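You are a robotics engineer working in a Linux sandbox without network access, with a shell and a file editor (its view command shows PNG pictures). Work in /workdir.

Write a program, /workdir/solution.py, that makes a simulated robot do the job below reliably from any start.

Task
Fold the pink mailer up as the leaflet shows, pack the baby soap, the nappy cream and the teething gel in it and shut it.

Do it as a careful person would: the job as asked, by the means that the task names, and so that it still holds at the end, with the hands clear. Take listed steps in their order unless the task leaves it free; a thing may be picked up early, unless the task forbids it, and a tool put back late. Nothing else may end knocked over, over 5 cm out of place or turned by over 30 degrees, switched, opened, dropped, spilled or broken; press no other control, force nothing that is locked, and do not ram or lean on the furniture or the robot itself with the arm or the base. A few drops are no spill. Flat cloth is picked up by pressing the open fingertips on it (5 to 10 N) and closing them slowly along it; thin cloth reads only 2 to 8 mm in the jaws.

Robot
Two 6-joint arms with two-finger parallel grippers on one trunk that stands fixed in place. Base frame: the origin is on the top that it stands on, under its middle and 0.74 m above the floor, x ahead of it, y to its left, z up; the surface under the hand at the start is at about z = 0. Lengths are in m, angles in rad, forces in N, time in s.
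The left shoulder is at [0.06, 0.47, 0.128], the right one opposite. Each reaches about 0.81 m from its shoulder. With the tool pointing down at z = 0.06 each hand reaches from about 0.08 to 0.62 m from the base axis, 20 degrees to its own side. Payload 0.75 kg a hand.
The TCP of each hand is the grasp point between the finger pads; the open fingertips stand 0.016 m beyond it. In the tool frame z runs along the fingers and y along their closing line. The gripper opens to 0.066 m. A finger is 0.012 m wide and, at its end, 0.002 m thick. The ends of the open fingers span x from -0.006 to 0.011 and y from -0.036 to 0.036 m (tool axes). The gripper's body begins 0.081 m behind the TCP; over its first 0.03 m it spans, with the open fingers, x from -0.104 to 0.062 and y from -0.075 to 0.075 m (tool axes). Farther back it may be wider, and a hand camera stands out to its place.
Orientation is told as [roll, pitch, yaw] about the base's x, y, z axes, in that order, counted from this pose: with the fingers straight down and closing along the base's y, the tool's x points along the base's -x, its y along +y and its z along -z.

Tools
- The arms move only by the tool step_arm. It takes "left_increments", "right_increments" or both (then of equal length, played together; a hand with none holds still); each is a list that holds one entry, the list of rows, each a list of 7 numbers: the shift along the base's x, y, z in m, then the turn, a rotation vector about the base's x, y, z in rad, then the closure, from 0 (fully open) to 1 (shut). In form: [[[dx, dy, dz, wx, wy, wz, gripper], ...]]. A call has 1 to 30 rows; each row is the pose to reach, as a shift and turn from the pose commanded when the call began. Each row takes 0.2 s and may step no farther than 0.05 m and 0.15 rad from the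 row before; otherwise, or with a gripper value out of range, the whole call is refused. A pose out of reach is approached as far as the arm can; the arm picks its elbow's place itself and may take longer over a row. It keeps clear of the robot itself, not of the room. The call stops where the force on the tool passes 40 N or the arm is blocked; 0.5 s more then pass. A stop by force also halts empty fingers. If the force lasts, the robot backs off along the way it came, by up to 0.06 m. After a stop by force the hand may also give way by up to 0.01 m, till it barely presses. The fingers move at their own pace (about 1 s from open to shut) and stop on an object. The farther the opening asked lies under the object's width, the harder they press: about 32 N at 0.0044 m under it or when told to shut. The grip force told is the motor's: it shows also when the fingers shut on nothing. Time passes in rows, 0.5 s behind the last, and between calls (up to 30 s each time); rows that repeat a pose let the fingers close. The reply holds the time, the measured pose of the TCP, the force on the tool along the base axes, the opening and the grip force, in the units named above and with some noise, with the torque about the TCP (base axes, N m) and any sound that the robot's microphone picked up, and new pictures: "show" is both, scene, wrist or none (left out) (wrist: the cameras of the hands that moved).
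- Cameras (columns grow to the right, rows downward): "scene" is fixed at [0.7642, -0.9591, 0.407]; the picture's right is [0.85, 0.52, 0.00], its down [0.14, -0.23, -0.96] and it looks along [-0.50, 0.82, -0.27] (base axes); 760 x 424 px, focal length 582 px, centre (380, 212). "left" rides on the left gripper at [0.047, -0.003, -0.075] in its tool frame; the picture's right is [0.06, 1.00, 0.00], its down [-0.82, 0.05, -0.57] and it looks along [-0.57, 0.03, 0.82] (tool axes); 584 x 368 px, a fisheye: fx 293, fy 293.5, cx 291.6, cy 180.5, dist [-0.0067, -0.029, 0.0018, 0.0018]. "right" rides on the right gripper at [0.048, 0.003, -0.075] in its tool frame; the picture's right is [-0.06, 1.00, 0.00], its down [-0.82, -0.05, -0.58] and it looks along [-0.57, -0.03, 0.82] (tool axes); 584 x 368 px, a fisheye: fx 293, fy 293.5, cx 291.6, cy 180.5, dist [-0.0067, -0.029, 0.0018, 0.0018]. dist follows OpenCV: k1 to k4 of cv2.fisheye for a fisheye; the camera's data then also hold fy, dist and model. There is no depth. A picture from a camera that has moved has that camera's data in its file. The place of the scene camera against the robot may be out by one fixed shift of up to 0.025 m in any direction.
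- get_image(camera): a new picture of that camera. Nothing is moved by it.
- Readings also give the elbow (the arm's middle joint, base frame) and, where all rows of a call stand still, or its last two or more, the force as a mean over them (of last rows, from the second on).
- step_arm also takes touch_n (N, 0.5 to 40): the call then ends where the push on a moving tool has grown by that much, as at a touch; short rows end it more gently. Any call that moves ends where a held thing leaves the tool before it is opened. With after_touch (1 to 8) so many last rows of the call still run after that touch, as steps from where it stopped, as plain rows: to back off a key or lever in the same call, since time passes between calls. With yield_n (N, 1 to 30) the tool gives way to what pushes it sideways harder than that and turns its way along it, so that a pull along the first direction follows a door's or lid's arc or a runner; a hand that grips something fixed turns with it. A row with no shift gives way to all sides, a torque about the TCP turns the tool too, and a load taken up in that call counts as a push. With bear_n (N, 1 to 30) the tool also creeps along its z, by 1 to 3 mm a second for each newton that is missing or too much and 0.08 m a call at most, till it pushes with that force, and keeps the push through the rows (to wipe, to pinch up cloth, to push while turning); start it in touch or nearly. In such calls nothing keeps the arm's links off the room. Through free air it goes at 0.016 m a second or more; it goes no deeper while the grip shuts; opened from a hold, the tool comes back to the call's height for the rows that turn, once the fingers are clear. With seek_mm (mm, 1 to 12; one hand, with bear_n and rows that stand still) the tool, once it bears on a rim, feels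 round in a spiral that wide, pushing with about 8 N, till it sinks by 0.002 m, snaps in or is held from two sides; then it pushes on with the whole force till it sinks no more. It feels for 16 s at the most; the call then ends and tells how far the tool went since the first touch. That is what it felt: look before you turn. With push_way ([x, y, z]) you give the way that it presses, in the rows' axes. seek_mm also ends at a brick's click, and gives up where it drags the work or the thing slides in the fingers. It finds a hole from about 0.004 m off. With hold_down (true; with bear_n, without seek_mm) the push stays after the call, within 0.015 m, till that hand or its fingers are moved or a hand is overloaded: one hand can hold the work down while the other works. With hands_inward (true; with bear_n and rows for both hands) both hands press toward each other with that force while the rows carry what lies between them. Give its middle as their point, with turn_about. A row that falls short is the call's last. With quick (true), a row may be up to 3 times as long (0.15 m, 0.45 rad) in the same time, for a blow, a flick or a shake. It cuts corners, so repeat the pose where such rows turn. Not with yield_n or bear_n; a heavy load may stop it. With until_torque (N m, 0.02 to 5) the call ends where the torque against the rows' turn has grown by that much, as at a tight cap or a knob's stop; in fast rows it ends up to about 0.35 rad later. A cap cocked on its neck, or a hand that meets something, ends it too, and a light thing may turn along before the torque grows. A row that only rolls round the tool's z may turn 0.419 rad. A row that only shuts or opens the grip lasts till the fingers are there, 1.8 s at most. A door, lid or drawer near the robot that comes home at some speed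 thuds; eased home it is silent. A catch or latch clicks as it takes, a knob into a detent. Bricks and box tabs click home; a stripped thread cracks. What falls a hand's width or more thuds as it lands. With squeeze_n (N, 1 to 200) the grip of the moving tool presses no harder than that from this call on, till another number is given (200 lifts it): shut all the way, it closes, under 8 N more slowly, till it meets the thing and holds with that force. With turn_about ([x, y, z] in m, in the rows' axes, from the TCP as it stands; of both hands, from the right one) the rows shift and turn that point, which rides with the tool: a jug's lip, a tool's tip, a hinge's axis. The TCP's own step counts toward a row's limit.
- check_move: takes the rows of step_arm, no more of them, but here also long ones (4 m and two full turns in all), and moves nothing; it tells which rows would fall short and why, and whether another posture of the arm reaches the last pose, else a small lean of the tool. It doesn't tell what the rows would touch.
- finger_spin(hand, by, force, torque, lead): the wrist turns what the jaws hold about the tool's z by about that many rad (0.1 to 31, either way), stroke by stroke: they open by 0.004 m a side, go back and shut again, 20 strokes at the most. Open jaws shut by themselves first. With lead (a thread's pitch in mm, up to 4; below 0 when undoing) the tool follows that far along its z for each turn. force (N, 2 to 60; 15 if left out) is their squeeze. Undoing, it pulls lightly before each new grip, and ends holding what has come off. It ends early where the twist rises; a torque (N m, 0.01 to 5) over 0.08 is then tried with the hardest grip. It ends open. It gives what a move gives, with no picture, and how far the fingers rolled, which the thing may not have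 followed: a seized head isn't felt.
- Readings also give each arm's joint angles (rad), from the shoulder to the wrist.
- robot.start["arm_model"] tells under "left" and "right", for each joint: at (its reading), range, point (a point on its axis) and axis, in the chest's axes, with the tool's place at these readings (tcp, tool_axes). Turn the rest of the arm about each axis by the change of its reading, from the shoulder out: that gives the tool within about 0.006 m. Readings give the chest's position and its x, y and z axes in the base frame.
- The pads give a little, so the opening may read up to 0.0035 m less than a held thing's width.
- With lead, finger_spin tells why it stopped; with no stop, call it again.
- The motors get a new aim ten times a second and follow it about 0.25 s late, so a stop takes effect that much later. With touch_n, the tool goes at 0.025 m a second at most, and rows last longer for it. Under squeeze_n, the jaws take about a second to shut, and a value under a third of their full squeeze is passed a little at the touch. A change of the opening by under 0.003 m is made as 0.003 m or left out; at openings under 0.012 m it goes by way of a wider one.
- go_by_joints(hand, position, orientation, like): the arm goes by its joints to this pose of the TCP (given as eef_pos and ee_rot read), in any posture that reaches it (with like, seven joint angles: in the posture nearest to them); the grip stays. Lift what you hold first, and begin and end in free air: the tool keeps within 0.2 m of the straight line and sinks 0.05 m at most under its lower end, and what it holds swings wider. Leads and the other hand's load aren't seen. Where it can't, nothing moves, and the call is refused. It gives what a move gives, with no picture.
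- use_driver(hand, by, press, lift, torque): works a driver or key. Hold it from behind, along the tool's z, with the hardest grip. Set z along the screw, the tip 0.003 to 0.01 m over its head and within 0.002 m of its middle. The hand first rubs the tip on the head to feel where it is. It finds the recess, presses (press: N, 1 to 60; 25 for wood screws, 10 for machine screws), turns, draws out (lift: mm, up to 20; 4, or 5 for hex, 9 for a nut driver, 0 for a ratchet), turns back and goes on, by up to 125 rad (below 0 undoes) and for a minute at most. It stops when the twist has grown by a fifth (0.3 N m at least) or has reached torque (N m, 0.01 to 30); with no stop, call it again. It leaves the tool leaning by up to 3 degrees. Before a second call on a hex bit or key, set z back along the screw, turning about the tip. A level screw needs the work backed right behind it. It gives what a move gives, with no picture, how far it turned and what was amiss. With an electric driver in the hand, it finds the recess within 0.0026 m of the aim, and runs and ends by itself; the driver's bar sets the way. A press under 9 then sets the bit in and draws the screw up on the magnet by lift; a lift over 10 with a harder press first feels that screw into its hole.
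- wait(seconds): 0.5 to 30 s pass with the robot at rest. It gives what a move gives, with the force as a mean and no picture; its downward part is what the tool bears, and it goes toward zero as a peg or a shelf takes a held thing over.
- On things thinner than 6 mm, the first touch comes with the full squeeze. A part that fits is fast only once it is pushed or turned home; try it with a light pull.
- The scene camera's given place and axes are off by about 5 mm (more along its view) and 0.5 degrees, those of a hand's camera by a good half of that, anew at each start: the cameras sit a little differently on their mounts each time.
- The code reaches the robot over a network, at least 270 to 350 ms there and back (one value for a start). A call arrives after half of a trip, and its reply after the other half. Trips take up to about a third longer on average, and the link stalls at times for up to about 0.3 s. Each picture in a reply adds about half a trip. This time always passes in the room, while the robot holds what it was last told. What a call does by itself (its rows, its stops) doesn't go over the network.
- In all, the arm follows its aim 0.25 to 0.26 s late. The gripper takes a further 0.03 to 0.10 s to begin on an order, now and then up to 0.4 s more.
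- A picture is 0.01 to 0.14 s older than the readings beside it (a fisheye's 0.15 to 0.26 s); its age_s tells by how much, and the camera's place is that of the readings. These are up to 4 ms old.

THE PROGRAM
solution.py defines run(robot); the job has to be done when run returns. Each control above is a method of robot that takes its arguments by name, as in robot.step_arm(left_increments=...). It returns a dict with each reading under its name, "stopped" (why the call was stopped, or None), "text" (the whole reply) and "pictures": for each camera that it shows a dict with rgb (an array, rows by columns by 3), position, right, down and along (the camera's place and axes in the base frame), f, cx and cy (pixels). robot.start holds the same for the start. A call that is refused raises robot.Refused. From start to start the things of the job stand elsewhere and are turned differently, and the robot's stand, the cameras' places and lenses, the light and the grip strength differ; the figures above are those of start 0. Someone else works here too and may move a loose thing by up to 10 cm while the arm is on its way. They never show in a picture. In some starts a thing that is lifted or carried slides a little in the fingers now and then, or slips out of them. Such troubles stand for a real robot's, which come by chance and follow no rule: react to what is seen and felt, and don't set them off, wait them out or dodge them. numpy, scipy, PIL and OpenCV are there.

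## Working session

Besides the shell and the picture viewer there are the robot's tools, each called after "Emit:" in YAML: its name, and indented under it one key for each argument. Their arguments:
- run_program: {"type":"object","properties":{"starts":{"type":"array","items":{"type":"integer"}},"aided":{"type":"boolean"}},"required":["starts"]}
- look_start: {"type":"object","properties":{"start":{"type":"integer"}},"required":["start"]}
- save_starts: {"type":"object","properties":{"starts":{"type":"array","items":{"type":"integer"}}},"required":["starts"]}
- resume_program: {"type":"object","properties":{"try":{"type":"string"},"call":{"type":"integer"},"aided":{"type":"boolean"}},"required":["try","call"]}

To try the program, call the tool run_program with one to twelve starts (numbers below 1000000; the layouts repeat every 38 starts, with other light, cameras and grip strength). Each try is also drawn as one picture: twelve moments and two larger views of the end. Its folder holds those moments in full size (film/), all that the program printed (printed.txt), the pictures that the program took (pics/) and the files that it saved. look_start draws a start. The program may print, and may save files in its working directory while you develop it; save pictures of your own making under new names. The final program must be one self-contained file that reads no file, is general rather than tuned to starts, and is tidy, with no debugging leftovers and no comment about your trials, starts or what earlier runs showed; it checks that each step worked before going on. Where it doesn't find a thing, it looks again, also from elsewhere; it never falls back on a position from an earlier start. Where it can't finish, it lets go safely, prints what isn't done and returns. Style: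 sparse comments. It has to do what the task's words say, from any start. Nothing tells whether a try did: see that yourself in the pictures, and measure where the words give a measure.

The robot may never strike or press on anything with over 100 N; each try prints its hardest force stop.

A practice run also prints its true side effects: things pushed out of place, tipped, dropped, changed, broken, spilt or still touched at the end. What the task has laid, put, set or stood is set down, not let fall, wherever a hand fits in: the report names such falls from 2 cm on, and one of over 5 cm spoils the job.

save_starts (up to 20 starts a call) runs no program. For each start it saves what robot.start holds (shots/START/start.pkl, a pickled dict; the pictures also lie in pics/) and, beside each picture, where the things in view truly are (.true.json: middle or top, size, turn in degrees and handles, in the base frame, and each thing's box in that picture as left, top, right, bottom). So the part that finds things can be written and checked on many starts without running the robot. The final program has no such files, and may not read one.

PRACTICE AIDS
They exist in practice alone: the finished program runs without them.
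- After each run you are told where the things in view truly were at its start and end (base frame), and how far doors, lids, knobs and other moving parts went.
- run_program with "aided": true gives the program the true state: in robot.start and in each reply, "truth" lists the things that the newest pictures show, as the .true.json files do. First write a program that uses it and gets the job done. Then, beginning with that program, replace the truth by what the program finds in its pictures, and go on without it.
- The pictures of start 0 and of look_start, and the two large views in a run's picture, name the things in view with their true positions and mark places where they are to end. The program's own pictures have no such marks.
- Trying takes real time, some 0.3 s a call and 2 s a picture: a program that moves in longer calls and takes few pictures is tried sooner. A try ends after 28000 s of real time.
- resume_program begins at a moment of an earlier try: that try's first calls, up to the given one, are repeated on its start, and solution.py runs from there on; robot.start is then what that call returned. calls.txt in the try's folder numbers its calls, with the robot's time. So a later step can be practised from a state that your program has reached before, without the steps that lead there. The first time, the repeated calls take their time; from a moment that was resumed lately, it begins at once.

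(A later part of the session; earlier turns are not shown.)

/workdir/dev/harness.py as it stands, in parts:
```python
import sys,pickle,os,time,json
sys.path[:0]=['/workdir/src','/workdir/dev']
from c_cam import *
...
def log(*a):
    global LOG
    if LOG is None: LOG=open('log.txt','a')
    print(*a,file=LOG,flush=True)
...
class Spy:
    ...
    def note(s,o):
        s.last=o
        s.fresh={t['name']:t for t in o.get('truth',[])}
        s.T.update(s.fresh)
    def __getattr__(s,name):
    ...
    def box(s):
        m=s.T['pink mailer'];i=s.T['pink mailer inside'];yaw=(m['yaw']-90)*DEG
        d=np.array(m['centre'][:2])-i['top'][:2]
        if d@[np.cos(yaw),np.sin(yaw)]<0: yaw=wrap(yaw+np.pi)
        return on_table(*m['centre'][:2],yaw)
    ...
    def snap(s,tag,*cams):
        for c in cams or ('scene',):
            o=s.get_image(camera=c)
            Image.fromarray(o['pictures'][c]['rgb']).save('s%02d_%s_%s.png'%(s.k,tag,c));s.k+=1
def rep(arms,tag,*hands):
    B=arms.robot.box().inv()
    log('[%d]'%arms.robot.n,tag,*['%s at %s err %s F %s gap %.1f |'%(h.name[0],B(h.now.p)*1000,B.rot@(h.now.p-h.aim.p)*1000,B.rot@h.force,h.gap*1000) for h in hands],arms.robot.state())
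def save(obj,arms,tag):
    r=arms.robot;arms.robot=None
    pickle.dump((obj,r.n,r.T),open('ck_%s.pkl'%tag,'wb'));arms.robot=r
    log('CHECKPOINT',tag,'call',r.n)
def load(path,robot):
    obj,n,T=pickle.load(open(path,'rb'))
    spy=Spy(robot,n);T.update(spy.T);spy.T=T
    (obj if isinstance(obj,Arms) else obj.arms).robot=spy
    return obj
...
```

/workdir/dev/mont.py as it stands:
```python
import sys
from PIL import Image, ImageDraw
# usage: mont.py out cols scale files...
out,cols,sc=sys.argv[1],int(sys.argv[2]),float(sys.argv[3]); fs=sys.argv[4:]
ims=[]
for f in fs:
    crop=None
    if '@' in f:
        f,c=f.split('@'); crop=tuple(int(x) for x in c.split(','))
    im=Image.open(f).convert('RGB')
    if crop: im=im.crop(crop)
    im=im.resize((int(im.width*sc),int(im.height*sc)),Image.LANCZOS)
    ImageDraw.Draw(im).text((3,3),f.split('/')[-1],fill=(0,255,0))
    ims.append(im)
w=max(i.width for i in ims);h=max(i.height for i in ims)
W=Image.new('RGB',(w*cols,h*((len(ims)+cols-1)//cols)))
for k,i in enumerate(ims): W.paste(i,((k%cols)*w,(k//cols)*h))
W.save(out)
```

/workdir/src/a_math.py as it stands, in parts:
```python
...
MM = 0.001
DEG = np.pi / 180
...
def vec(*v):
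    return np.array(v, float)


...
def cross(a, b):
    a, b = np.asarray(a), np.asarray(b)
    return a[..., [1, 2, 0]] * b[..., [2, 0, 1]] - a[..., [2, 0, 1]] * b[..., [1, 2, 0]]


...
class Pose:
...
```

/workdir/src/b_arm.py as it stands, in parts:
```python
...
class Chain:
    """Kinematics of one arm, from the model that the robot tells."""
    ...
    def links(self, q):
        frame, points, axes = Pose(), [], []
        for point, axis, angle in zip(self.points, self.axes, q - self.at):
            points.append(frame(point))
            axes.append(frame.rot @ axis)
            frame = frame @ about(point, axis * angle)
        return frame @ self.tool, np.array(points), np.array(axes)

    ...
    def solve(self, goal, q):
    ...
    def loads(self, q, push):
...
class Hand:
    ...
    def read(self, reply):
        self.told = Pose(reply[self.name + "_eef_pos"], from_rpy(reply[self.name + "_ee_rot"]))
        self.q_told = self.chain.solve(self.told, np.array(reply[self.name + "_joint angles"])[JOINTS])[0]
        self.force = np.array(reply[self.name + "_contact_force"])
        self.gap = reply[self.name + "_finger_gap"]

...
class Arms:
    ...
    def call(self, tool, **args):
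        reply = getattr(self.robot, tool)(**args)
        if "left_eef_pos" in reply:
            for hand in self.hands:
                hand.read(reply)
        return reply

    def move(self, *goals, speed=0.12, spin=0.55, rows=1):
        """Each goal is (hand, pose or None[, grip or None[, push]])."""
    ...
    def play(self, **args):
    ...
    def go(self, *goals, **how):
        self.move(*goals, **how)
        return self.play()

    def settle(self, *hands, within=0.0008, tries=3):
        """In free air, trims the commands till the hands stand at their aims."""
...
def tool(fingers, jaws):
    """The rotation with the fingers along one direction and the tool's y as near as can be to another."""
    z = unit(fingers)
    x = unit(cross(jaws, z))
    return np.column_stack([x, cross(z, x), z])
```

View /tmp/a.png

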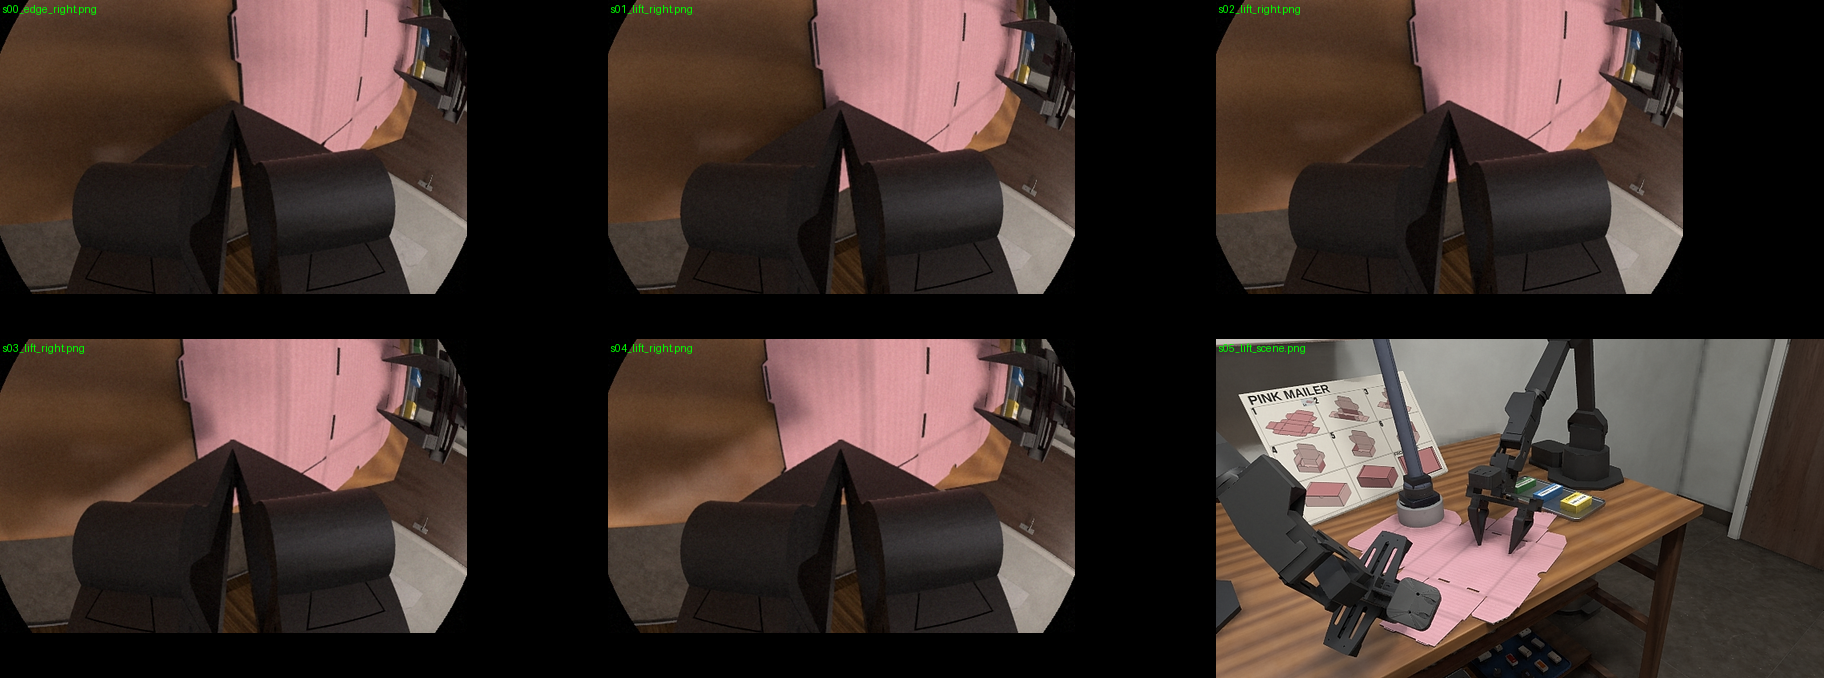

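View /tmp/b.png

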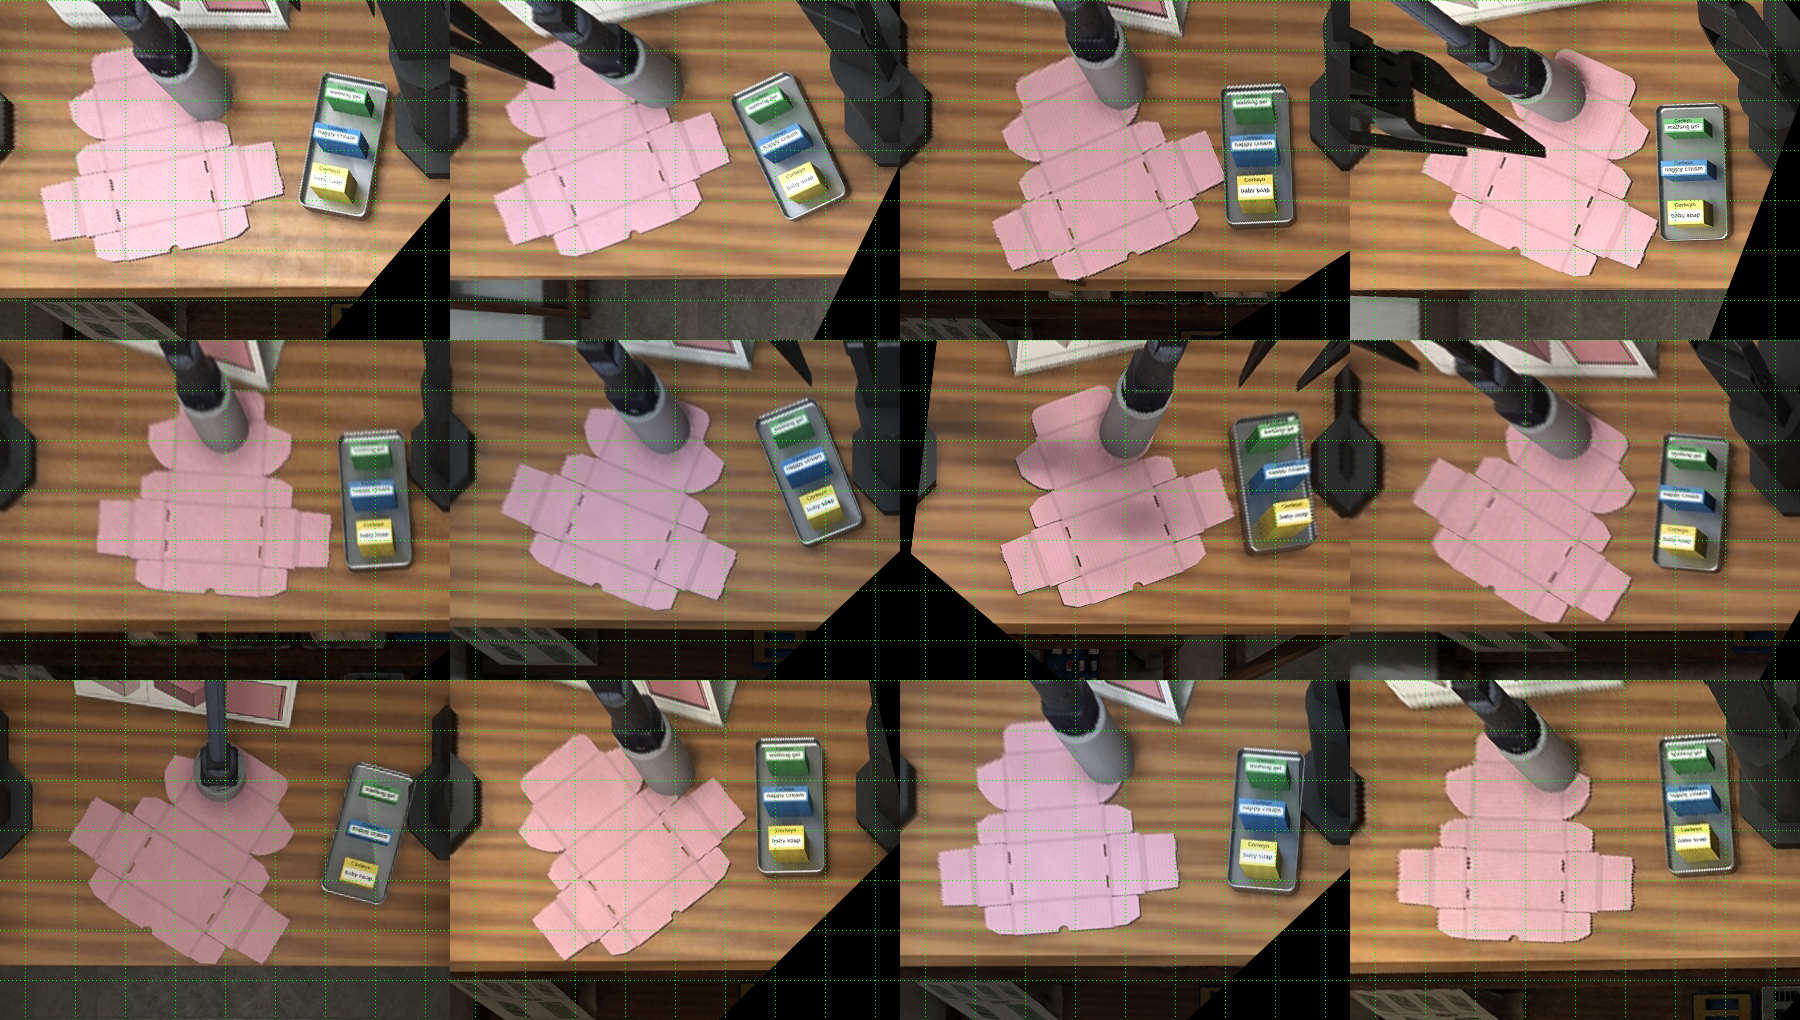

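```bash
cd /workdir && python3 - <<'EOF'
s=open('dev/harness.py').read()
s=s.replace('''    B=arms.robot.box().inv()
''','''    B=arms.robot.box().inv()
    with open('hist.pkl','ab') as f:
        for h in hands: pickle.dump((tag,h.name,h.sent,h.q_told,h.force,arms.robot.arm[h.name+'_torque']),f)
''').replace("        s.last=o\n","        s.last=o\n        if 'left_torque' in o: s.arm=o\n")
open('dev/harness.py','w').write(s)
EOF
cat > solution.py <<'EOF'
import sys; sys.path[:0]=['/workdir/src','/workdir/dev']
from harness import *
def run(robot):
    A=load('/workdir/runs/006_start19/ck_lift.pkl',robot);spy=A.robot;L,R=A.hands
    B=spy.box()
    P=lambda x,y,z,f=(0,0,-1),j=(-1,0,0):B@Pose(vec(x,y,z)*MM,tool(f,j))
    Q=lambda y,z,f=(0,0.8,-1):P(0,y,z,f,(0,1,0))
    A.move((R,Q(-230,30)));A.move((R,Q(-230,6)));A.settle(R);rep(A,'above',R)
    A.go((R,Q(-230,-1)),speed=0.02);rep(A,'down',R)
    A.go((R,Q(-218,1)),speed=0.01);rep(A,'in',R)
    for y,z in ((-218,2),(-218,3),(-218,4),(-218,6),(-218,8),(-218,12),(-216,20),(-212,35)):
        A.go((R,Q(y,z)),speed=0.005);rep(A,'lift',R)
        if z in (4,12,20,35): spy.snap('lift','right')
    spy.snap('lift','scene');rep(A,'lift',R)
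    save(A,A,'lift')
EOF
```

```text
(no output)
```

Emit:
resume_program:
  try: "006_start19"
  call: 88
  aided: true

```text
start 19: the program ran to its end; ended at 150 s after 19 calls; force stops 0; side effects: gift box is still touched; picture: runs/007_start19/film.png
truly, at the start (base frame, m): pink mailer middle [0.192, -0.014, 0.002], turned 110.0 degrees; baby soap middle [0.185, 0.296, 0.014], turned 98.0 degrees; pink mailer inside top [0.189, -0.015, 0.003], turned 110.0 degrees; nappy cream middle [0.104, 0.284, 0.014], turned 98.0 degrees; teething gel middle [0.025, 0.273, 0.013], turned 98.0 degrees; pink mailer front wall middle [0.274, 0.016, 0.002], turned to 0.0 degrees (shut 90.0, open 0.0); pink mailer left front ear middle [0.314, -0.097, 0.002], turned to -0.0 degrees (shut 90.0, open 0.0); pink mailer right front ear middle [0.232, 0.128, 0.002], turned to -0.0 degrees (shut 90.0, open 0.0); pink mailer left outer wall middle [0.237, -0.135, 0.002], turned to -0.0 degrees (shut 90.0, open 0.0); pink mailer left wall top middle [0.248, -0.167, 0.002], turned to 0.0 degrees (shut 90.0, open 0.0); pink mailer right outer wall middle [0.148, 0.107, 0.002], turned to -0.0 degrees (shut 90.0, open 0.0); pink mailer back wall middle [0.111, -0.044, 0.002], turned to -0.0 degrees (shut 90.0, open 0.0); pink mailer left inner wall middle [0.26, -0.198, 0.002], turned to 0.0 degrees (shut 90.0, open 0.0); pink mailer right wall top middle [0.137, 0.139, 0.002], turned to 0.0 degrees (shut 90.0, open 0.0); pink mailer left back ear middle [0.153, -0.156, 0.002], turned to 0.0 degrees (shut 90.0, open 0.0); pink mailer right back ear middle [0.071, 0.069, 0.002], turned to 0.0 degrees (shut 90.0, open 0.0)
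truly, at the end (base frame, m): pink mailer middle [0.232, 0.011, 0.002], turned 113.0 degrees; baby soap middle [0.185, 0.302, 0.014], turned 99.0 degrees; pink mailer inside top [0.228, 0.009, 0.003], turned 113.0 degrees; nappy cream middle [0.104, 0.289, 0.014], turned 100.0 degrees; teething gel middle [0.026, 0.276, 0.013], turned 100.0 degrees; pink mailer left inner wall middle [0.31, -0.169, 0.002], turned to 0.0 degrees (shut 90.0, open 0.0); pink mailer left wall top middle [0.297, -0.139, 0.002], turned to -0.0 degrees (shut 90.0, open 0.0); pink mailer right outer wall middle [0.181, 0.129, 0.002], turned to 0.2 degrees (shut 90.0, open 0.0); pink mailer back wall middle [0.152, -0.024, 0.002], turned to 0.0 degrees (shut 90.0, open 0.0); pink mailer front wall middle [0.311, 0.045, 0.002], turned to 0.1 degrees (shut 90.0, open 0.0); pink mailer left outer wall middle [0.283, -0.108, 0.002], turned to 0.0 degrees (shut 90.0, open 0.0); pink mailer right back ear middle [0.106, 0.087, 0.002], turned to 0.0 degrees (shut 90.0, open 0.0); pink mailer right front ear middle [0.263, 0.155, 0.002], turned to 0.0 degrees (shut 90.0, open 0.0); pink mailer right wall top middle [0.167, 0.16, 0.002], turned to 0.2 degrees (shut 90.0, open 0.0); pink mailer left front ear middle [0.358, -0.065, 0.002], turned to 0.0 degrees (shut 90.0, open 0.0); pink mailer left back ear middle [0.201, -0.133, 0.002], turned to 0.0 degrees (shut 90.0, open 0.0)
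truly, parts that move: pink mailer front wall turns from 90 (shut) to 0 (open) degrees: 0 at the start, 0 to 0.1 on the way, 0.1 at the end; pink mailer left front ear turns from 90 (shut) to 0 (open) degrees: -0 at the start, -0 to -0 on the way, 0 at the end; pink mailer right front ear turns from 90 (shut) to 0 (open) degrees: -0 at the start, -0 to -0 on the way, 0 at the end; pink mailer left outer wall turns from 90 (shut) to 0 (open) degrees: -0 at the start, -0 to 0.2 on the way, 0 at the end; pink mailer left wall top turns from 90 (shut) to 0 (open) degrees: 0 at the start, 0 to 0.2 on the way, -0 at the end; pink mailer right outer wall turns from 90 (shut) to 0 (open) degrees: -0 at the start, -0 to 0.2 on the way, 0.2 at the end; pink mailer back wall turns from 90 (shut) to 0 (open) degrees: -0 at the start, -0 to -0 on the way, 0 at the end; pink mailer left inner wall turns from 90 (shut) to 0 (open) degrees: 0 at the start, 0 to 0.2 on the way, 0 at the end
```

```bash
cd /workdir; D=$(ls -d runs/* | tail -1); cat $D/log.txt; tail -1 $D/calls.txt; python3 dev/mont.py /tmp/a.png 3 0.7 $D/s*.png
```

```text
[92] above r at [  -0.5 -229.1    6.7] err [-0.5  0.9  0.7] F [ 0.5  0.6 -1.8] gap 0.0 | box [0.232, 0.011, 0.002] yaw 113.0 tilt 0 
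[93] down r at [  -0.2 -229.7    1. ] err [-0.2  0.3  2. ] F [-0.2 -0.2  4.3] gap 0.0 | box [0.232, 0.011, 0.002] yaw 113.0 tilt 0 
[94] in r at [   5.3 -227.2    1.7] err [ 5.3 -9.2  0.7] F [-0.3 -5.  -1.6] gap 0.0 | box [0.232, 0.011, 0.002] yaw 113.0 tilt 0 
[95] lift r at [   5.6 -227.2    1.9] err [ 5.6 -9.2 -0.1] F [-0.3 -5.1 -2.6] gap 0.0 | box [0.232, 0.011, 0.002] yaw 113.0 tilt 0 
[96] lift r at [   4.9 -227.2    2.9] err [ 4.9 -9.2 -0.1] F [-0.2 -5.1 -0.9] gap 0.0 | box [0.232, 0.011, 0.002] yaw 113.0 tilt 0 
[97] lift r at [   1.7 -218.     4.6] err [1.7 0.  0.6] F [ 1.5  0.  -1.3] gap 0.0 | box [0.232, 0.011, 0.002] yaw 113.0 tilt 0 
[99] lift r at [   1.8 -217.6    7.1] err [1.8 0.4 1.1] F [ 0.3  1.3 -2.1] gap 0.0 | box [0.232, 0.011, 0.002] yaw 113.0 tilt 0 
[100] lift r at [   1.7 -217.7    8.2] err [1.7 0.3 0.2] F [-0.2  0.4 -1.8] gap 0.0 | box [0.232, 0.011, 0.002] yaw 113.0 tilt 0 
[101] lift r at [   1.  -217.6   12.8] err [1.  0.4 0.8] F [ 0.6 -0.1 -1.5] gap 0.0 | box [0.232, 0.011, 0.002] yaw 113.0 tilt 0 
[103] lift r at [   1.7 -216.3   19.8] err [ 1.7 -0.3 -0.2] F [ 0.1  0.4 -1.3] gap 0.0 | box [0.232, 0.011, 0.002] yaw 113.0 tilt 0 
[105] lift r at [   0.8 -212.5   35.2] err [ 0.8 -0.5  0.2] F [-0.1  0.2 -3. ] gap 0.0 | box [0.232, 0.011, 0.002] yaw 113.0 tilt 0 
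[107] lift r at [   0.8 -212.5   35.2] err [ 0.8 -0.5  0.2] F [-0.1  0.2 -3. ] gap 0.0 | box [0.232, 0.011, 0.002] yaw 113.0 tilt 0 
CHECKPOINT lift call 107
107 149.9 s get_image
```

View /tmp/a.png

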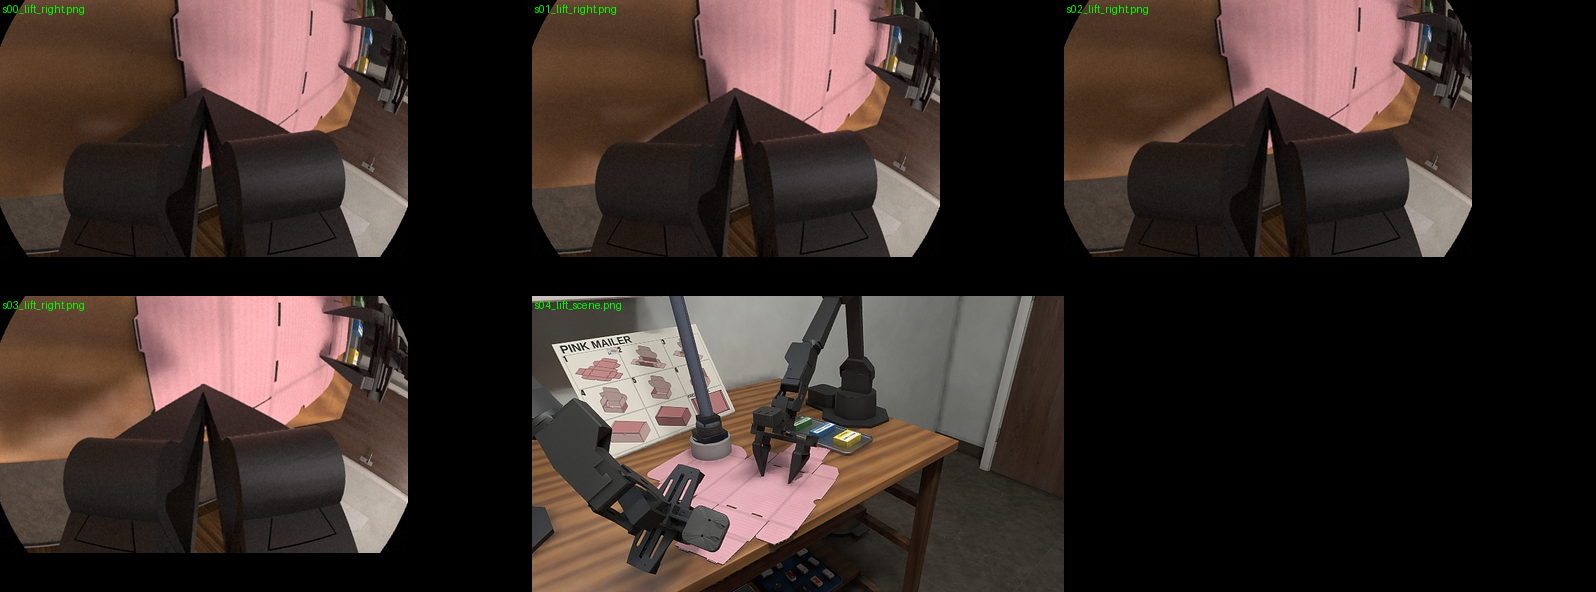

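```bash
cd /workdir && cat > solution.py <<'EOF'
import sys; sys.path[:0]=['/workdir/src','/workdir/dev']
from harness import *
def run(robot):
    A=load('/workdir/runs/006_start19/ck_lift.pkl',robot);spy=A.robot;L,R=A.hands
    B=spy.box()
    P=lambda x,y,z,f=(0,0,-1),j=(-1,0,0):B@Pose(vec(x,y,z)*MM,tool(f,j))
    Q=lambda y,z,f=(0,0.58,-1):P(0,y,z,f,(0,1,0))@Pose((0,0.0165,0))
    A.move((R,Q(-230,30),0.5),rows=5);A.move((R,Q(-230,6)));A.settle(R);rep(A,'above',R)
    A.go((R,Q(-230,-1)),speed=0.02);rep(A,'down',R)
    A.go((R,Q(-218,0)),speed=0.01);rep(A,'in',R)
    for y,z in ((-218,1),(-218,2),(-218,3),(-218,4),(-218,6),(-218,8),(-218,12),(-216,20),(-212,35)):
        A.go((R,Q(y,z)),speed=0.005)
        if z in (4,12,20,35): spy.snap('lift','right')
        rep(A,'lift',R)
    spy.snap('lift','scene');rep(A,'lift',R)
    save(A,A,'lift')
EOF
cat > dev/show.sh <<'EOF'
#!/bin/bash
# show.sh cols scale
cd /workdir; D=$(ls -d runs/* | tail -1); cat $D/log.txt; tail -1 $D/calls.txt; echo $D; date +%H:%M
ls $D/s[0-9]*.png >/dev/null 2>&1 && python3 dev/mont.py /tmp/a.png ${1:-3} ${2:-0.7} $D/s[0-9]*.png
EOF
chmod +x dev/show.sh
```

```text
(no output)
```

Emit:
resume_program:
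  try: "006_start19"
  call: 88
  aided: true

```text
start 19: the program ran to its end; ended at 152 s after 20 calls; force stops 0; side effects: gift box is still touched; picture: runs/008_start19/film.png
truly, at the start (base frame, m): pink mailer middle [0.192, -0.014, 0.002], turned 110.0 degrees; baby soap middle [0.185, 0.296, 0.014], turned 98.0 degrees; pink mailer inside top [0.189, -0.015, 0.003], turned 110.0 degrees; nappy cream middle [0.104, 0.284, 0.014], turned 98.0 degrees; teething gel middle [0.025, 0.273, 0.013], turned 98.0 degrees; pink mailer front wall middle [0.274, 0.016, 0.002], turned to 0.0 degrees (shut 90.0, open 0.0); pink mailer left front ear middle [0.314, -0.097, 0.002], turned to -0.0 degrees (shut 90.0, open 0.0); pink mailer right front ear middle [0.232, 0.128, 0.002], turned to -0.0 degrees (shut 90.0, open 0.0); pink mailer left outer wall middle [0.237, -0.135, 0.002], turned to -0.0 degrees (shut 90.0, open 0.0); pink mailer left wall top middle [0.248, -0.167, 0.002], turned to 0.0 degrees (shut 90.0, open 0.0); pink mailer right outer wall middle [0.148, 0.107, 0.002], turned to -0.0 degrees (shut 90.0, open 0.0); pink mailer back wall middle [0.111, -0.044, 0.002], turned to -0.0 degrees (shut 90.0, open 0.0); pink mailer left inner wall middle [0.26, -0.198, 0.002], turned to 0.0 degrees (shut 90.0, open 0.0); pink mailer right wall top middle [0.137, 0.139, 0.002], turned to 0.0 degrees (shut 90.0, open 0.0); pink mailer left back ear middle [0.153, -0.156, 0.002], turned to 0.0 degrees (shut 90.0, open 0.0); pink mailer right back ear middle [0.071, 0.069, 0.002], turned to 0.0 degrees (shut 90.0, open 0.0)
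truly, at the end (base frame, m): pink mailer middle [0.232, 0.011, 0.002], turned 113.0 degrees; baby soap middle [0.185, 0.302, 0.014], turned 99.0 degrees; pink mailer inside top [0.228, 0.009, 0.003], turned 113.0 degrees; nappy cream middle [0.104, 0.289, 0.014], turned 100.0 degrees; teething gel middle [0.026, 0.276, 0.013], turned 100.0 degrees; pink mailer left inner wall middle [0.31, -0.169, 0.003], turned to 0.0 degrees (shut 90.0, open 0.0); pink mailer left wall top middle [0.297, -0.139, 0.002], turned to 0.2 degrees (shut 90.0, open 0.0); pink mailer right outer wall middle [0.181, 0.129, 0.002], turned to 0.1 degrees (shut 90.0, open 0.0); pink mailer left outer wall middle [0.283, -0.108, 0.002], turned to 0.8 degrees (shut 90.0, open 0.0); pink mailer back wall middle [0.152, -0.024, 0.002], turned to 0.0 degrees (shut 90.0, open 0.0); pink mailer front wall middle [0.311, 0.045, 0.002], turned to 0.1 degrees (shut 90.0, open 0.0); pink mailer right back ear middle [0.106, 0.087, 0.002], turned to 0.0 degrees (shut 90.0, open 0.0); pink mailer right front ear middle [0.263, 0.155, 0.002], turned to 0.0 degrees (shut 90.0, open 0.0); pink mailer right wall top middle [0.167, 0.16, 0.002], turned to 0.2 degrees (shut 90.0, open 0.0); pink mailer left front ear middle [0.358, -0.065, 0.002], turned to 0.0 degrees (shut 90.0, open 0.0); pink mailer left back ear middle [0.201, -0.133, 0.002], turned to 0.0 degrees (shut 90.0, open 0.0)
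truly, parts that move: pink mailer front wall turns from 90 (shut) to 0 (open) degrees: 0 at the start, 0 to 0.1 on the way, 0.1 at the end; pink mailer left front ear turns from 90 (shut) to 0 (open) degrees: -0 at the start, -0 to -0 on the way, 0 at the end; pink mailer right front ear turns from 90 (shut) to 0 (open) degrees: -0 at the start, -0 to -0 on the way, 0 at the end; pink mailer left outer wall turns from 90 (shut) to 0 (open) degrees: -0 at the start, -0 to 1.2 on the way, 0.8 at the end; pink mailer left wall top turns from 90 (shut) to 0 (open) degrees: 0 at the start, 0 to 0.2 on the way, 0.2 at the end; pink mailer right outer wall turns from 90 (shut) to 0 (open) degrees: -0 at the start, -0 to 0.2 on the way, 0.1 at the end; pink mailer back wall turns from 90 (shut) to 0 (open) degrees: -0 at the start, -0 to -0 on the way, 0 at the end; pink mailer left inner wall turns from 90 (shut) to 0 (open) degrees: 0 at the start, 0 to 0 on the way, 0 at the end
```

```bash
cd /workdir && dev/show.sh
```

```text
[92] above r at [   2.3 -216.3   14.8] err [ 2.3 -0.6  0.5] F [ 0.1  0.5 -1.4] gap 33.3 | box [0.232, 0.011, 0.002] yaw 113.0 tilt 0 
[93] down r at [   1.9 -216.5    9.8] err [ 1.9 -0.7  2.5] F [-1.8 -2.3  9.5] gap 33.0 | box [0.232, 0.011, 0.002] yaw 113.0 tilt 0 
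[94] in r at [   6.  -211.6    9.7] err [ 6.  -7.8  1.4] F [-2.3 -5.6  4.8] gap 33.4 | box [0.232, 0.011, 0.002] yaw 113.0 tilt 0 
[95] lift r at [   6.2 -211.4    9.8] err [ 6.2 -7.7  0.5] F [-1.5 -4.4 -0.8] gap 33.8 | box [0.232, 0.011, 0.002] yaw 113.0 tilt 0 
[96] lift r at [   6.6 -211.4   12. ] err [ 6.6 -7.7  1.7] F [ 1.6 -3.1 -0.7] gap 33.8 | box [0.232, 0.011, 0.002] yaw 113.0 tilt 0 o-=1
[97] lift r at [   5.9 -211.4   12.6] err [ 5.9 -7.7  1.3] F [ 1.1 -3.1 -1.2] gap 33.8 | box [0.232, 0.011, 0.002] yaw 113.0 tilt 0 o-=1
[99] lift r at [   5.9 -211.4   12.9] err [ 5.9 -7.6  0.6] F [ 1.  -3.3 -1.7] gap 33.8 | box [0.232, 0.011, 0.002] yaw 113.0 tilt 0 o-=1
[100] lift r at [   2.2 -204.9   15.5] err [ 2.2 -1.2  1.2] F [ 0.9  0.6 -2.1] gap 33.3 | box [0.232, 0.011, 0.002] yaw 113.0 tilt 0 o-=1
[101] lift r at [   2.5 -204.5   17.8] err [ 2.5 -0.8  1.6] F [-0.4  0.6 -1.8] gap 33.3 | box [0.232, 0.011, 0.002] yaw 113.0 tilt 0 o-=1
[103] lift r at [   2.3 -204.3   21.3] err [ 2.3 -0.6  1. ] F [ 0.7  0.9 -2.2] gap 33.3 | box [0.232, 0.011, 0.002] yaw 113.0 tilt 0 o-=1
[105] lift r at [   2.7 -202.8   29.6] err [ 2.7 -1.   1.3] F [ 0.9  0.6 -1.6] gap 33.3 | box [0.232, 0.011, 0.002] yaw 113.0 tilt 0 o-=1
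[107] lift r at [   2.1 -199.3   44.5] err [ 2.1 -1.6  1.2] F [-0.1 -0.1 -1.5] gap 33.3 | box [0.232, 0.011, 0.002] yaw 113.0 tilt 0 o-=1
[108] lift r at [   2.1 -199.3   44.5] err [ 2.1 -1.6  1.2] F [-0.1 -0.1 -1.5] gap 33.3 | box [0.232, 0.011, 0.002] yaw 113.0 tilt 0 o-=1
CHECKPOINT lift call 108
108 152.0 s get_image
runs/008_start19
08:37
```

```bash
cd /workdir && cat > dev/an4.py <<'EOF'
import sys; sys.path[:0]=['/workdir/src','/workdir/dev']
from harness import *
st=pickle.load(open('shots/19/start.pkl','rb'))
np.set_printoptions(precision=2,suppress=True,linewidth=200)
for r in sys.argv[1:]:
    f=open(r+'/hist.pkl','rb')
    while True:
        try: tag,n,sent,q,F,T=pickle.load(f)
        except EOFError: break
        ch=Chain(st,n);qc,_=ch.solve(sent,q);tcp,P,A=ch.links(q)
        tau=-(cross(A,tcp.p-P)@F+A@np.array(T))
        w,_=ch.loads(q,EZ)
        if np.linalg.norm(F)>3: print(tag,((qc-q)*1000+vec(0,2.7,2.6,15,14,0)*w).round(0),tau,F,T,q)
EOF
python3 dev/an4.py runs/007_start19 runs/008_start19
cat > solution.py <<'EOF'
import sys; sys.path[:0]=['/workdir/src','/workdir/dev']
from harness import *
def run(robot):
    A=load('/workdir/runs/006_start19/ck_lift.pkl',robot);spy=A.robot;L,R=A.hands
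    B=spy.box()
    P=lambda x,y,z,f=(0,0,-1),j=(-1,0,0):B@Pose(vec(x,y,z)*MM,tool(f,j))
    Q=lambda y,z,f=(0,1.0,-1):P(0,y,z,f,(0,1,0))@Pose((0,0.0165,0))
    F=lambda y,z:B.rot@vec(0,y,z)
    A.move((R,Q(-229,30),0.5),rows=5);A.move((R,Q(-229,6)));A.settle(R);rep(A,'above',R)
    A.go((R,Q(-229,0)),speed=0.02);rep(A,'down',R)
    A.go((R,Q(-224,1),None,F(4,-1)),rows=4);rep(A,'in',R)
    A.go((R,Q(-224,1),None,F(9,-1)),rows=4);rep(A,'in',R)
    for a in (2,4,8,15):
        c,s=np.cos(a*DEG),np.sin(a*DEG)
        A.go((R,Q(-98-126*c,1+126*s),None,F(9*c,-9*s)),speed=0.02)
        rep(A,'lift',R)
    spy.snap('lift','scene','right');rep(A,'lift',R,L)
    save(A,A,'lift')
EOF
```

```text
down [ 3. 15.  4. -6. -9.  4.] [-0.04  1.44  0.73 -0.27 -0.42  0.03] [-0.1 -0.3  4.3] [0.02, 0.08, 0.09] [ 0.44  0.32  2.11  0.9   0.9  -0.62]
in [27. -8. -5.  5.  2.  2.] [ 1.71 -0.64 -0.54  0.68  0.51  0.02] [ 1.7 -4.7 -1.6] [-0.01, -0.01, 0.02] [ 0.45  0.32  2.1   0.9   0.88 -0.58]
lift [ 27. -11.  -7.   0.   7.   7.] [ 1.77 -1.01 -0.78  0.77  0.61 -0.01] [ 1.7 -4.8 -2.6] [-0.05, -0.02, -0.01] [ 0.45  0.32  2.1   0.9   0.88 -0.59]
lift [ 27. -12.  -6.   1.   6.   7.] [ 1.85 -0.34 -0.34  0.6   0.57 -0.02] [ 1.8 -4.8 -0.9] [-0.03, -0.06, -0.06] [ 0.45  0.31  2.1   0.89  0.89 -0.58]
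lift [  3. -13.  -5.   0.   0.  -4.] [-0.   -1.   -0.65  0.22  0.24 -0.  ] [-0.2  0.1 -3. ] [0.03, -0.1, -0.08] [ 0.49  0.24  2.07  0.84  0.95 -0.47]
lift [  3. -13.  -5.   0.   0.  -4.] [-0.   -1.   -0.65  0.22  0.24 -0.  ] [-0.2  0.1 -3. ] [0.03, -0.1, -0.08] [ 0.49  0.24  2.07  0.84  0.95 -0.47]
down [ 1. 17.  7.  2. -5. -3.] [ 0.46  3.18  1.3  -0.21 -0.58 -0.  ] [-0.8 -2.8  9.5] [-0.13, 0.07, 0.06] [ 0.56  0.26  2.07  0.71  0.84 -0.36]
in [23. 13. -6.  6. -4.  3.] [ 1.56  1.35 -0.17  0.56 -0.32  0.01] [ 0.1 -6.   4.8] [-0.15, 0.06, 0.07] [ 0.57  0.27  2.06  0.71  0.83 -0.33]
lift [23. -3. -6.  1.  2.  5.] [ 1.33 -0.56 -1.06  0.72  0.03 -0.01] [ 0.3 -4.6 -0.8] [-0.11, -0.05, -0.02] [ 0.57  0.27  2.06  0.71  0.83 -0.33]
lift [22. -9. -5.  0.  5.  6.] [ 1.37 -0.23  0.16  0.33  0.44 -0.05] [ 2.7 -2.2 -0.7] [-0.03, 0.07, -0.01] [ 0.57  0.26  2.05  0.7   0.83 -0.32]
lift [ 22. -11.  -4.   1.   1.   6.] [ 1.29 -0.36 -0.05  0.44  0.47  0.01] [ 2.2 -2.4 -1.2] [-0.03, -0.06, -0.02] [ 0.57  0.26  2.05  0.7   0.83 -0.32]
lift [ 21. -13.  -3.   3.   2.   4.] [ 1.36 -0.56 -0.22  0.54  0.48  0.02] [ 2.2 -2.7 -1.7] [-0.04, -0.08, -0.01] [ 0.57  0.26  2.05  0.7   0.84 -0.32]
```

Emit:
resume_program:
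  try: "006_start19"
  call: 88
  aided: true

```text
start 19: the program ran to its end; ended at 142 s after 13 calls; force stops 0; side effects: gift box is still touched; gift box left inner is still touched; picture: runs/009_start19/film.png
truly, at the start (base frame, m): pink mailer middle [0.192, -0.014, 0.002], turned 110.0 degrees; baby soap middle [0.185, 0.296, 0.014], turned 98.0 degrees; pink mailer inside top [0.189, -0.015, 0.003], turned 110.0 degrees; nappy cream middle [0.104, 0.284, 0.014], turned 98.0 degrees; teething gel middle [0.025, 0.273, 0.013], turned 98.0 degrees; pink mailer front wall middle [0.274, 0.016, 0.002], turned to 0.0 degrees (shut 90.0, open 0.0); pink mailer left front ear middle [0.314, -0.097, 0.002], turned to -0.0 degrees (shut 90.0, open 0.0); pink mailer right front ear middle [0.232, 0.128, 0.002], turned to -0.0 degrees (shut 90.0, open 0.0); pink mailer left outer wall middle [0.237, -0.135, 0.002], turned to -0.0 degrees (shut 90.0, open 0.0); pink mailer left wall top middle [0.248, -0.167, 0.002], turned to 0.0 degrees (shut 90.0, open 0.0); pink mailer right outer wall middle [0.148, 0.107, 0.002], turned to -0.0 degrees (shut 90.0, open 0.0); pink mailer back wall middle [0.111, -0.044, 0.002], turned to -0.0 degrees (shut 90.0, open 0.0); pink mailer left inner wall middle [0.26, -0.198, 0.002], turned to 0.0 degrees (shut 90.0, open 0.0); pink mailer right wall top middle [0.137, 0.139, 0.002], turned to 0.0 degrees (shut 90.0, open 0.0); pink mailer left back ear middle [0.153, -0.156, 0.002], turned to 0.0 degrees (shut 90.0, open 0.0); pink mailer right back ear middle [0.071, 0.069, 0.002], turned to 0.0 degrees (shut 90.0, open 0.0)
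truly, at the end (base frame, m): pink mailer middle [0.232, 0.011, 0.002], turned 113.0 degrees; baby soap middle [0.185, 0.303, 0.014], turned 100.0 degrees; pink mailer inside top [0.228, 0.009, 0.003], turned 113.0 degrees; nappy cream middle [0.104, 0.289, 0.014], turned 100.0 degrees; teething gel middle [0.026, 0.276, 0.013], turned 100.0 degrees; pink mailer left inner wall middle [0.309, -0.166, 0.023], turned to 10.7 degrees (shut 90.0, open 0.0); pink mailer left wall top middle [0.297, -0.138, 0.008], turned to 11.1 degrees (shut 90.0, open 0.0); pink mailer right outer wall middle [0.18, 0.129, 0.002], turned to 0.1 degrees (shut 90.0, open 0.0); pink mailer back wall middle [0.152, -0.024, 0.002], turned to 0.0 degrees (shut 90.0, open 0.0); pink mailer front wall middle [0.311, 0.045, 0.002], turned to 0.1 degrees (shut 90.0, open 0.0); pink mailer left outer wall middle [0.283, -0.107, 0.004], turned to 5.2 degrees (shut 90.0, open 0.0); pink mailer right back ear middle [0.106, 0.087, 0.002], turned to 0.0 degrees (shut 90.0, open 0.0); pink mailer right front ear middle [0.263, 0.155, 0.002], turned to 0.0 degrees (shut 90.0, open 0.0); pink mailer right wall top middle [0.167, 0.16, 0.002], turned to 0.2 degrees (shut 90.0, open 0.0); pink mailer left front ear middle [0.358, -0.065, 0.002], turned to 0.0 degrees (shut 90.0, open 0.0); pink mailer left back ear middle [0.201, -0.133, 0.002], turned to 0.0 degrees (shut 90.0, open 0.0)
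truly, parts that move: pink mailer front wall turns from 90 (shut) to 0 (open) degrees: 0 at the start, 0 to 0.1 on the way, 0.1 at the end; pink mailer left front ear turns from 90 (shut) to 0 (open) degrees: -0 at the start, -0 to -0 on the way, 0 at the end; pink mailer right front ear turns from 90 (shut) to 0 (open) degrees: -0 at the start, -0 to -0 on the way, 0 at the end; pink mailer left outer wall turns from 90 (shut) to 0 (open) degrees: -0 at the start, -0 to 5.2 on the way, 5.2 at the end; pink mailer left wall top turns from 90 (shut) to 0 (open) degrees: 0 at the start, 0 to 11.1 on the way, 11.1 at the end; pink mailer right outer wall turns from 90 (shut) to 0 (open) degrees: -0 at the start, -0 to 0.2 on the way, 0.1 at the end; pink mailer back wall turns from 90 (shut) to 0 (open) degrees: -0 at the start, -0 to -0 on the way, 0 at the end; pink mailer left inner wall turns from 90 (shut) to 0 (open) degrees: 0 at the start, 0 to 10.7 on the way, 10.7 at the end
```

```bash
cd /workdir && dev/show.sh; python3 dev/an4.py runs/009_start19
```

```text
[92] above r at [   1.1 -218.8   17.1] err [ 1.1 -1.5 -0.6] F [ 0.7  0.4 -1.6] gap 33.3 | box [0.232, 0.011, 0.002] yaw 113.0 tilt 0 
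[93] down r at [   1.9 -219.    13.8] err [ 1.9 -1.7  2.1] F [ 1.2 -1.   4.7] gap 33.0 | box [0.232, 0.011, 0.002] yaw 113.0 tilt 0 
[94] in r at [   0.6 -214.2   13.7] err [ 0.6 -1.9  1.1] F [-0.4 -4.4  0.1] gap 33.6 | box [0.232, 0.011, 0.002] yaw 113.0 tilt 0 
[95] in r at [   1.1 -213.8   14.5] err [ 1.1 -1.5  1.8] F [-0.7 -9.6 -0.4] gap 34.2 | box [0.232, 0.011, 0.002] yaw 113.0 tilt 0 
[96] lift r at [   1.1 -213.7   20.6] err [ 1.1 -1.4  3.6] F [-1.3 -8.7 -2.2] gap 34.2 | box [0.232, 0.011, 0.002] yaw 113.0 tilt 0 i-=2 o-=1 t-=2
[97] lift r at [   1.5 -213.1   25. ] err [ 1.5 -1.1  3.6] F [-1.3 -7.5 -2.2] gap 34.1 | box [0.232, 0.011, 0.002] yaw 113.0 tilt 0 i-=4 o-=1 t-=4
[98] lift r at [   1.2 -211.3   33.7] err [ 1.2 -0.2  3.5] F [-1.2 -7.4 -1.8] gap 33.9 | box [0.232, 0.011, 0.002] yaw 113.0 tilt 0 i-=8 o-=1 t-=8
[99] lift r at [   1.1 -207.4   48.1] err [1.1 0.7 2.8] F [ 1.  -5.1 -1.3] gap 33.8 | box [0.232, 0.011, 0.002] yaw 113.0 tilt 0 i-=11 o-=5 t-=11
[101] lift r at [   1.1 -207.4   48.1] err [1.1 0.7 2.8] F [ 1.  -5.1 -1.3] gap 33.8 | l at [-1.  29.8  4.2] err [-0.6  0.7  2.2] F [-0.4 -0.1 22.3] gap 65.9 | box [0.232, 0.011, 0.002] yaw 113.0 tilt 0 i-=11 o-=5 t-=11
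CHECKPOINT lift call 101
101 141.6 s get_image
runs/009_start19
08:39
down [ 1. 17.  3. -2. -3. -3.] [ 0.43  1.76  1.37 -0.42 -0.19  0.03] [ 1.5 -0.4  4.7] [0.01, 0.04, 0.08] [ 0.43  0.32  2.11  1.    0.96 -0.69]
in [18.  2. -1. 10.  1. -4.] [ 1.43 -0.04 -0.19  0.49  0.31  0.03] [ 1.4 -4.2  0.1] [-0.03, 0.01, 0.06] [ 0.44  0.32  2.11  1.    0.96 -0.67]
in [34.  2. -0. 26. 10. -3.] [ 3.17 -0.17 -0.39  1.25  0.98  0.13] [ 3.1 -9.1 -0.4] [-0.24, -0.2, 0.09] [ 0.44  0.33  2.11  1.01  0.96 -0.67]
lift [ 40. -12.  -6.  15.   3.   5.] [ 2.86 -0.85 -0.94  1.3   0.96  0.06] [ 2.2 -8.5 -2.2] [-0.19, -0.18, -0.01] [ 0.43  0.32  2.1   1.01  0.98 -0.67]
lift [ 39. -12.  -6.  14.   3.  -3.] [ 2.48 -0.95 -1.05  1.12  0.76 -0.05] [ 1.7 -7.4 -2.2] [-0.17, -0.06, -0.06] [ 0.43  0.31  2.1   1.    0.99 -0.64]
lift [ 37. -10.  -8.   8.   5.  -1.] [ 2.46 -0.84 -0.98  1.09  0.66 -0.07] [ 1.8 -7.3 -1.8] [-0.18, -0.01, -0.04] [ 0.44  0.28  2.09  0.99  1.   -0.62]
lift [ 34. -10.  -6.   1.   2.   8.] [ 1.96 -0.39 -0.01  0.65  0.78  0.01] [ 2.9 -4.3 -1.3] [-0.13, -0.09, -0.02] [ 0.45  0.25  2.08  0.97  1.02 -0.58]
lift [ 34. -10.  -6.   1.   2.   8.] [ 1.96 -0.39 -0.01  0.65  0.78  0.01] [ 2.9 -4.3 -1.3] [-0.13, -0.09, -0.02] [ 0.45  0.25  2.08  0.97  1.02 -0.58]
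lift [-4. 39. 30.  9.  8. -7.] [-0.17 10.01  6.88  0.1   1.86  0.04] [-0.3 -0.2 22.3] [0.04, -0.06, -0.01] [ 1.21  0.29  2.01 -0.05  0.41  0.01]
```

```bash
cd /workdir && sed -i 's/STIFFNESS = .*/STIFFNESS = vec(80, 260, 230, 55, 110, 20)/' src/b_arm.py && cat > solution.py <<'EOF'
import sys; sys.path[:0]=['/workdir/src','/workdir/dev']
from harness import *
def run(robot):
    A=load('/workdir/runs/009_start19/ck_lift.pkl',robot);spy=A.robot;L,R=A.hands
    B=spy.box()
    P=lambda x,y,z,f=(0,0,-1),j=(-1,0,0):B@Pose(vec(x,y,z)*MM,tool(f,j))
    A.go((R,R.aim+B.rot@vec(0,-0.04,0.0)),speed=0.05);spy.snap('a');rep(A,'released',R)
    Q=lambda r,a,f=(0,1,-1):P(0,-98-r*np.cos(a*DEG)-4*np.sin(a*DEG),1.5+r*np.sin(a*DEG)-4*np.cos(a*DEG),f)
    A.move((R,Q(160,15),1));A.move((R,Q(150,5)));A.move((R,Q(110,6)));A.play();rep(A,'under',R)
    for a in (10,20,30): A.move((R,Q(110,a)))
    A.play();rep(A,'30',R)
    A.go((R,Q(150,20)));rep(A,'rel',R)
    A.move((R,Q(90,15)))
    for a in (20,30,40,50,60): A.move((R,Q(90,a)))
    A.play();rep(A,'60',R)
    A.go((R,Q(120,20)));rep(A,'rel',R)
    for top in (90,110,130,150):
        A.move((R,Q(50,30)))
        for a in range(40,top+1,10): A.move((R,Q(45,a)),speed=0.06)
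        A.play();rep(A,str(top),R)
        if top==110:
            A.call('wait',seconds=10);rep(A,'held',R)
        A.move((R,Q(55,top-50)));A.go((R,Q(90,30)));rep(A,'rel',R)
        A.call('wait',seconds=3);rep(A,'wait3',R)
        A.call('wait',seconds=20);rep(A,'wait20',R)
    spy.snap('end','scene','right')
    save(A,A,'lift')
EOF
```

```text
(no output)
```

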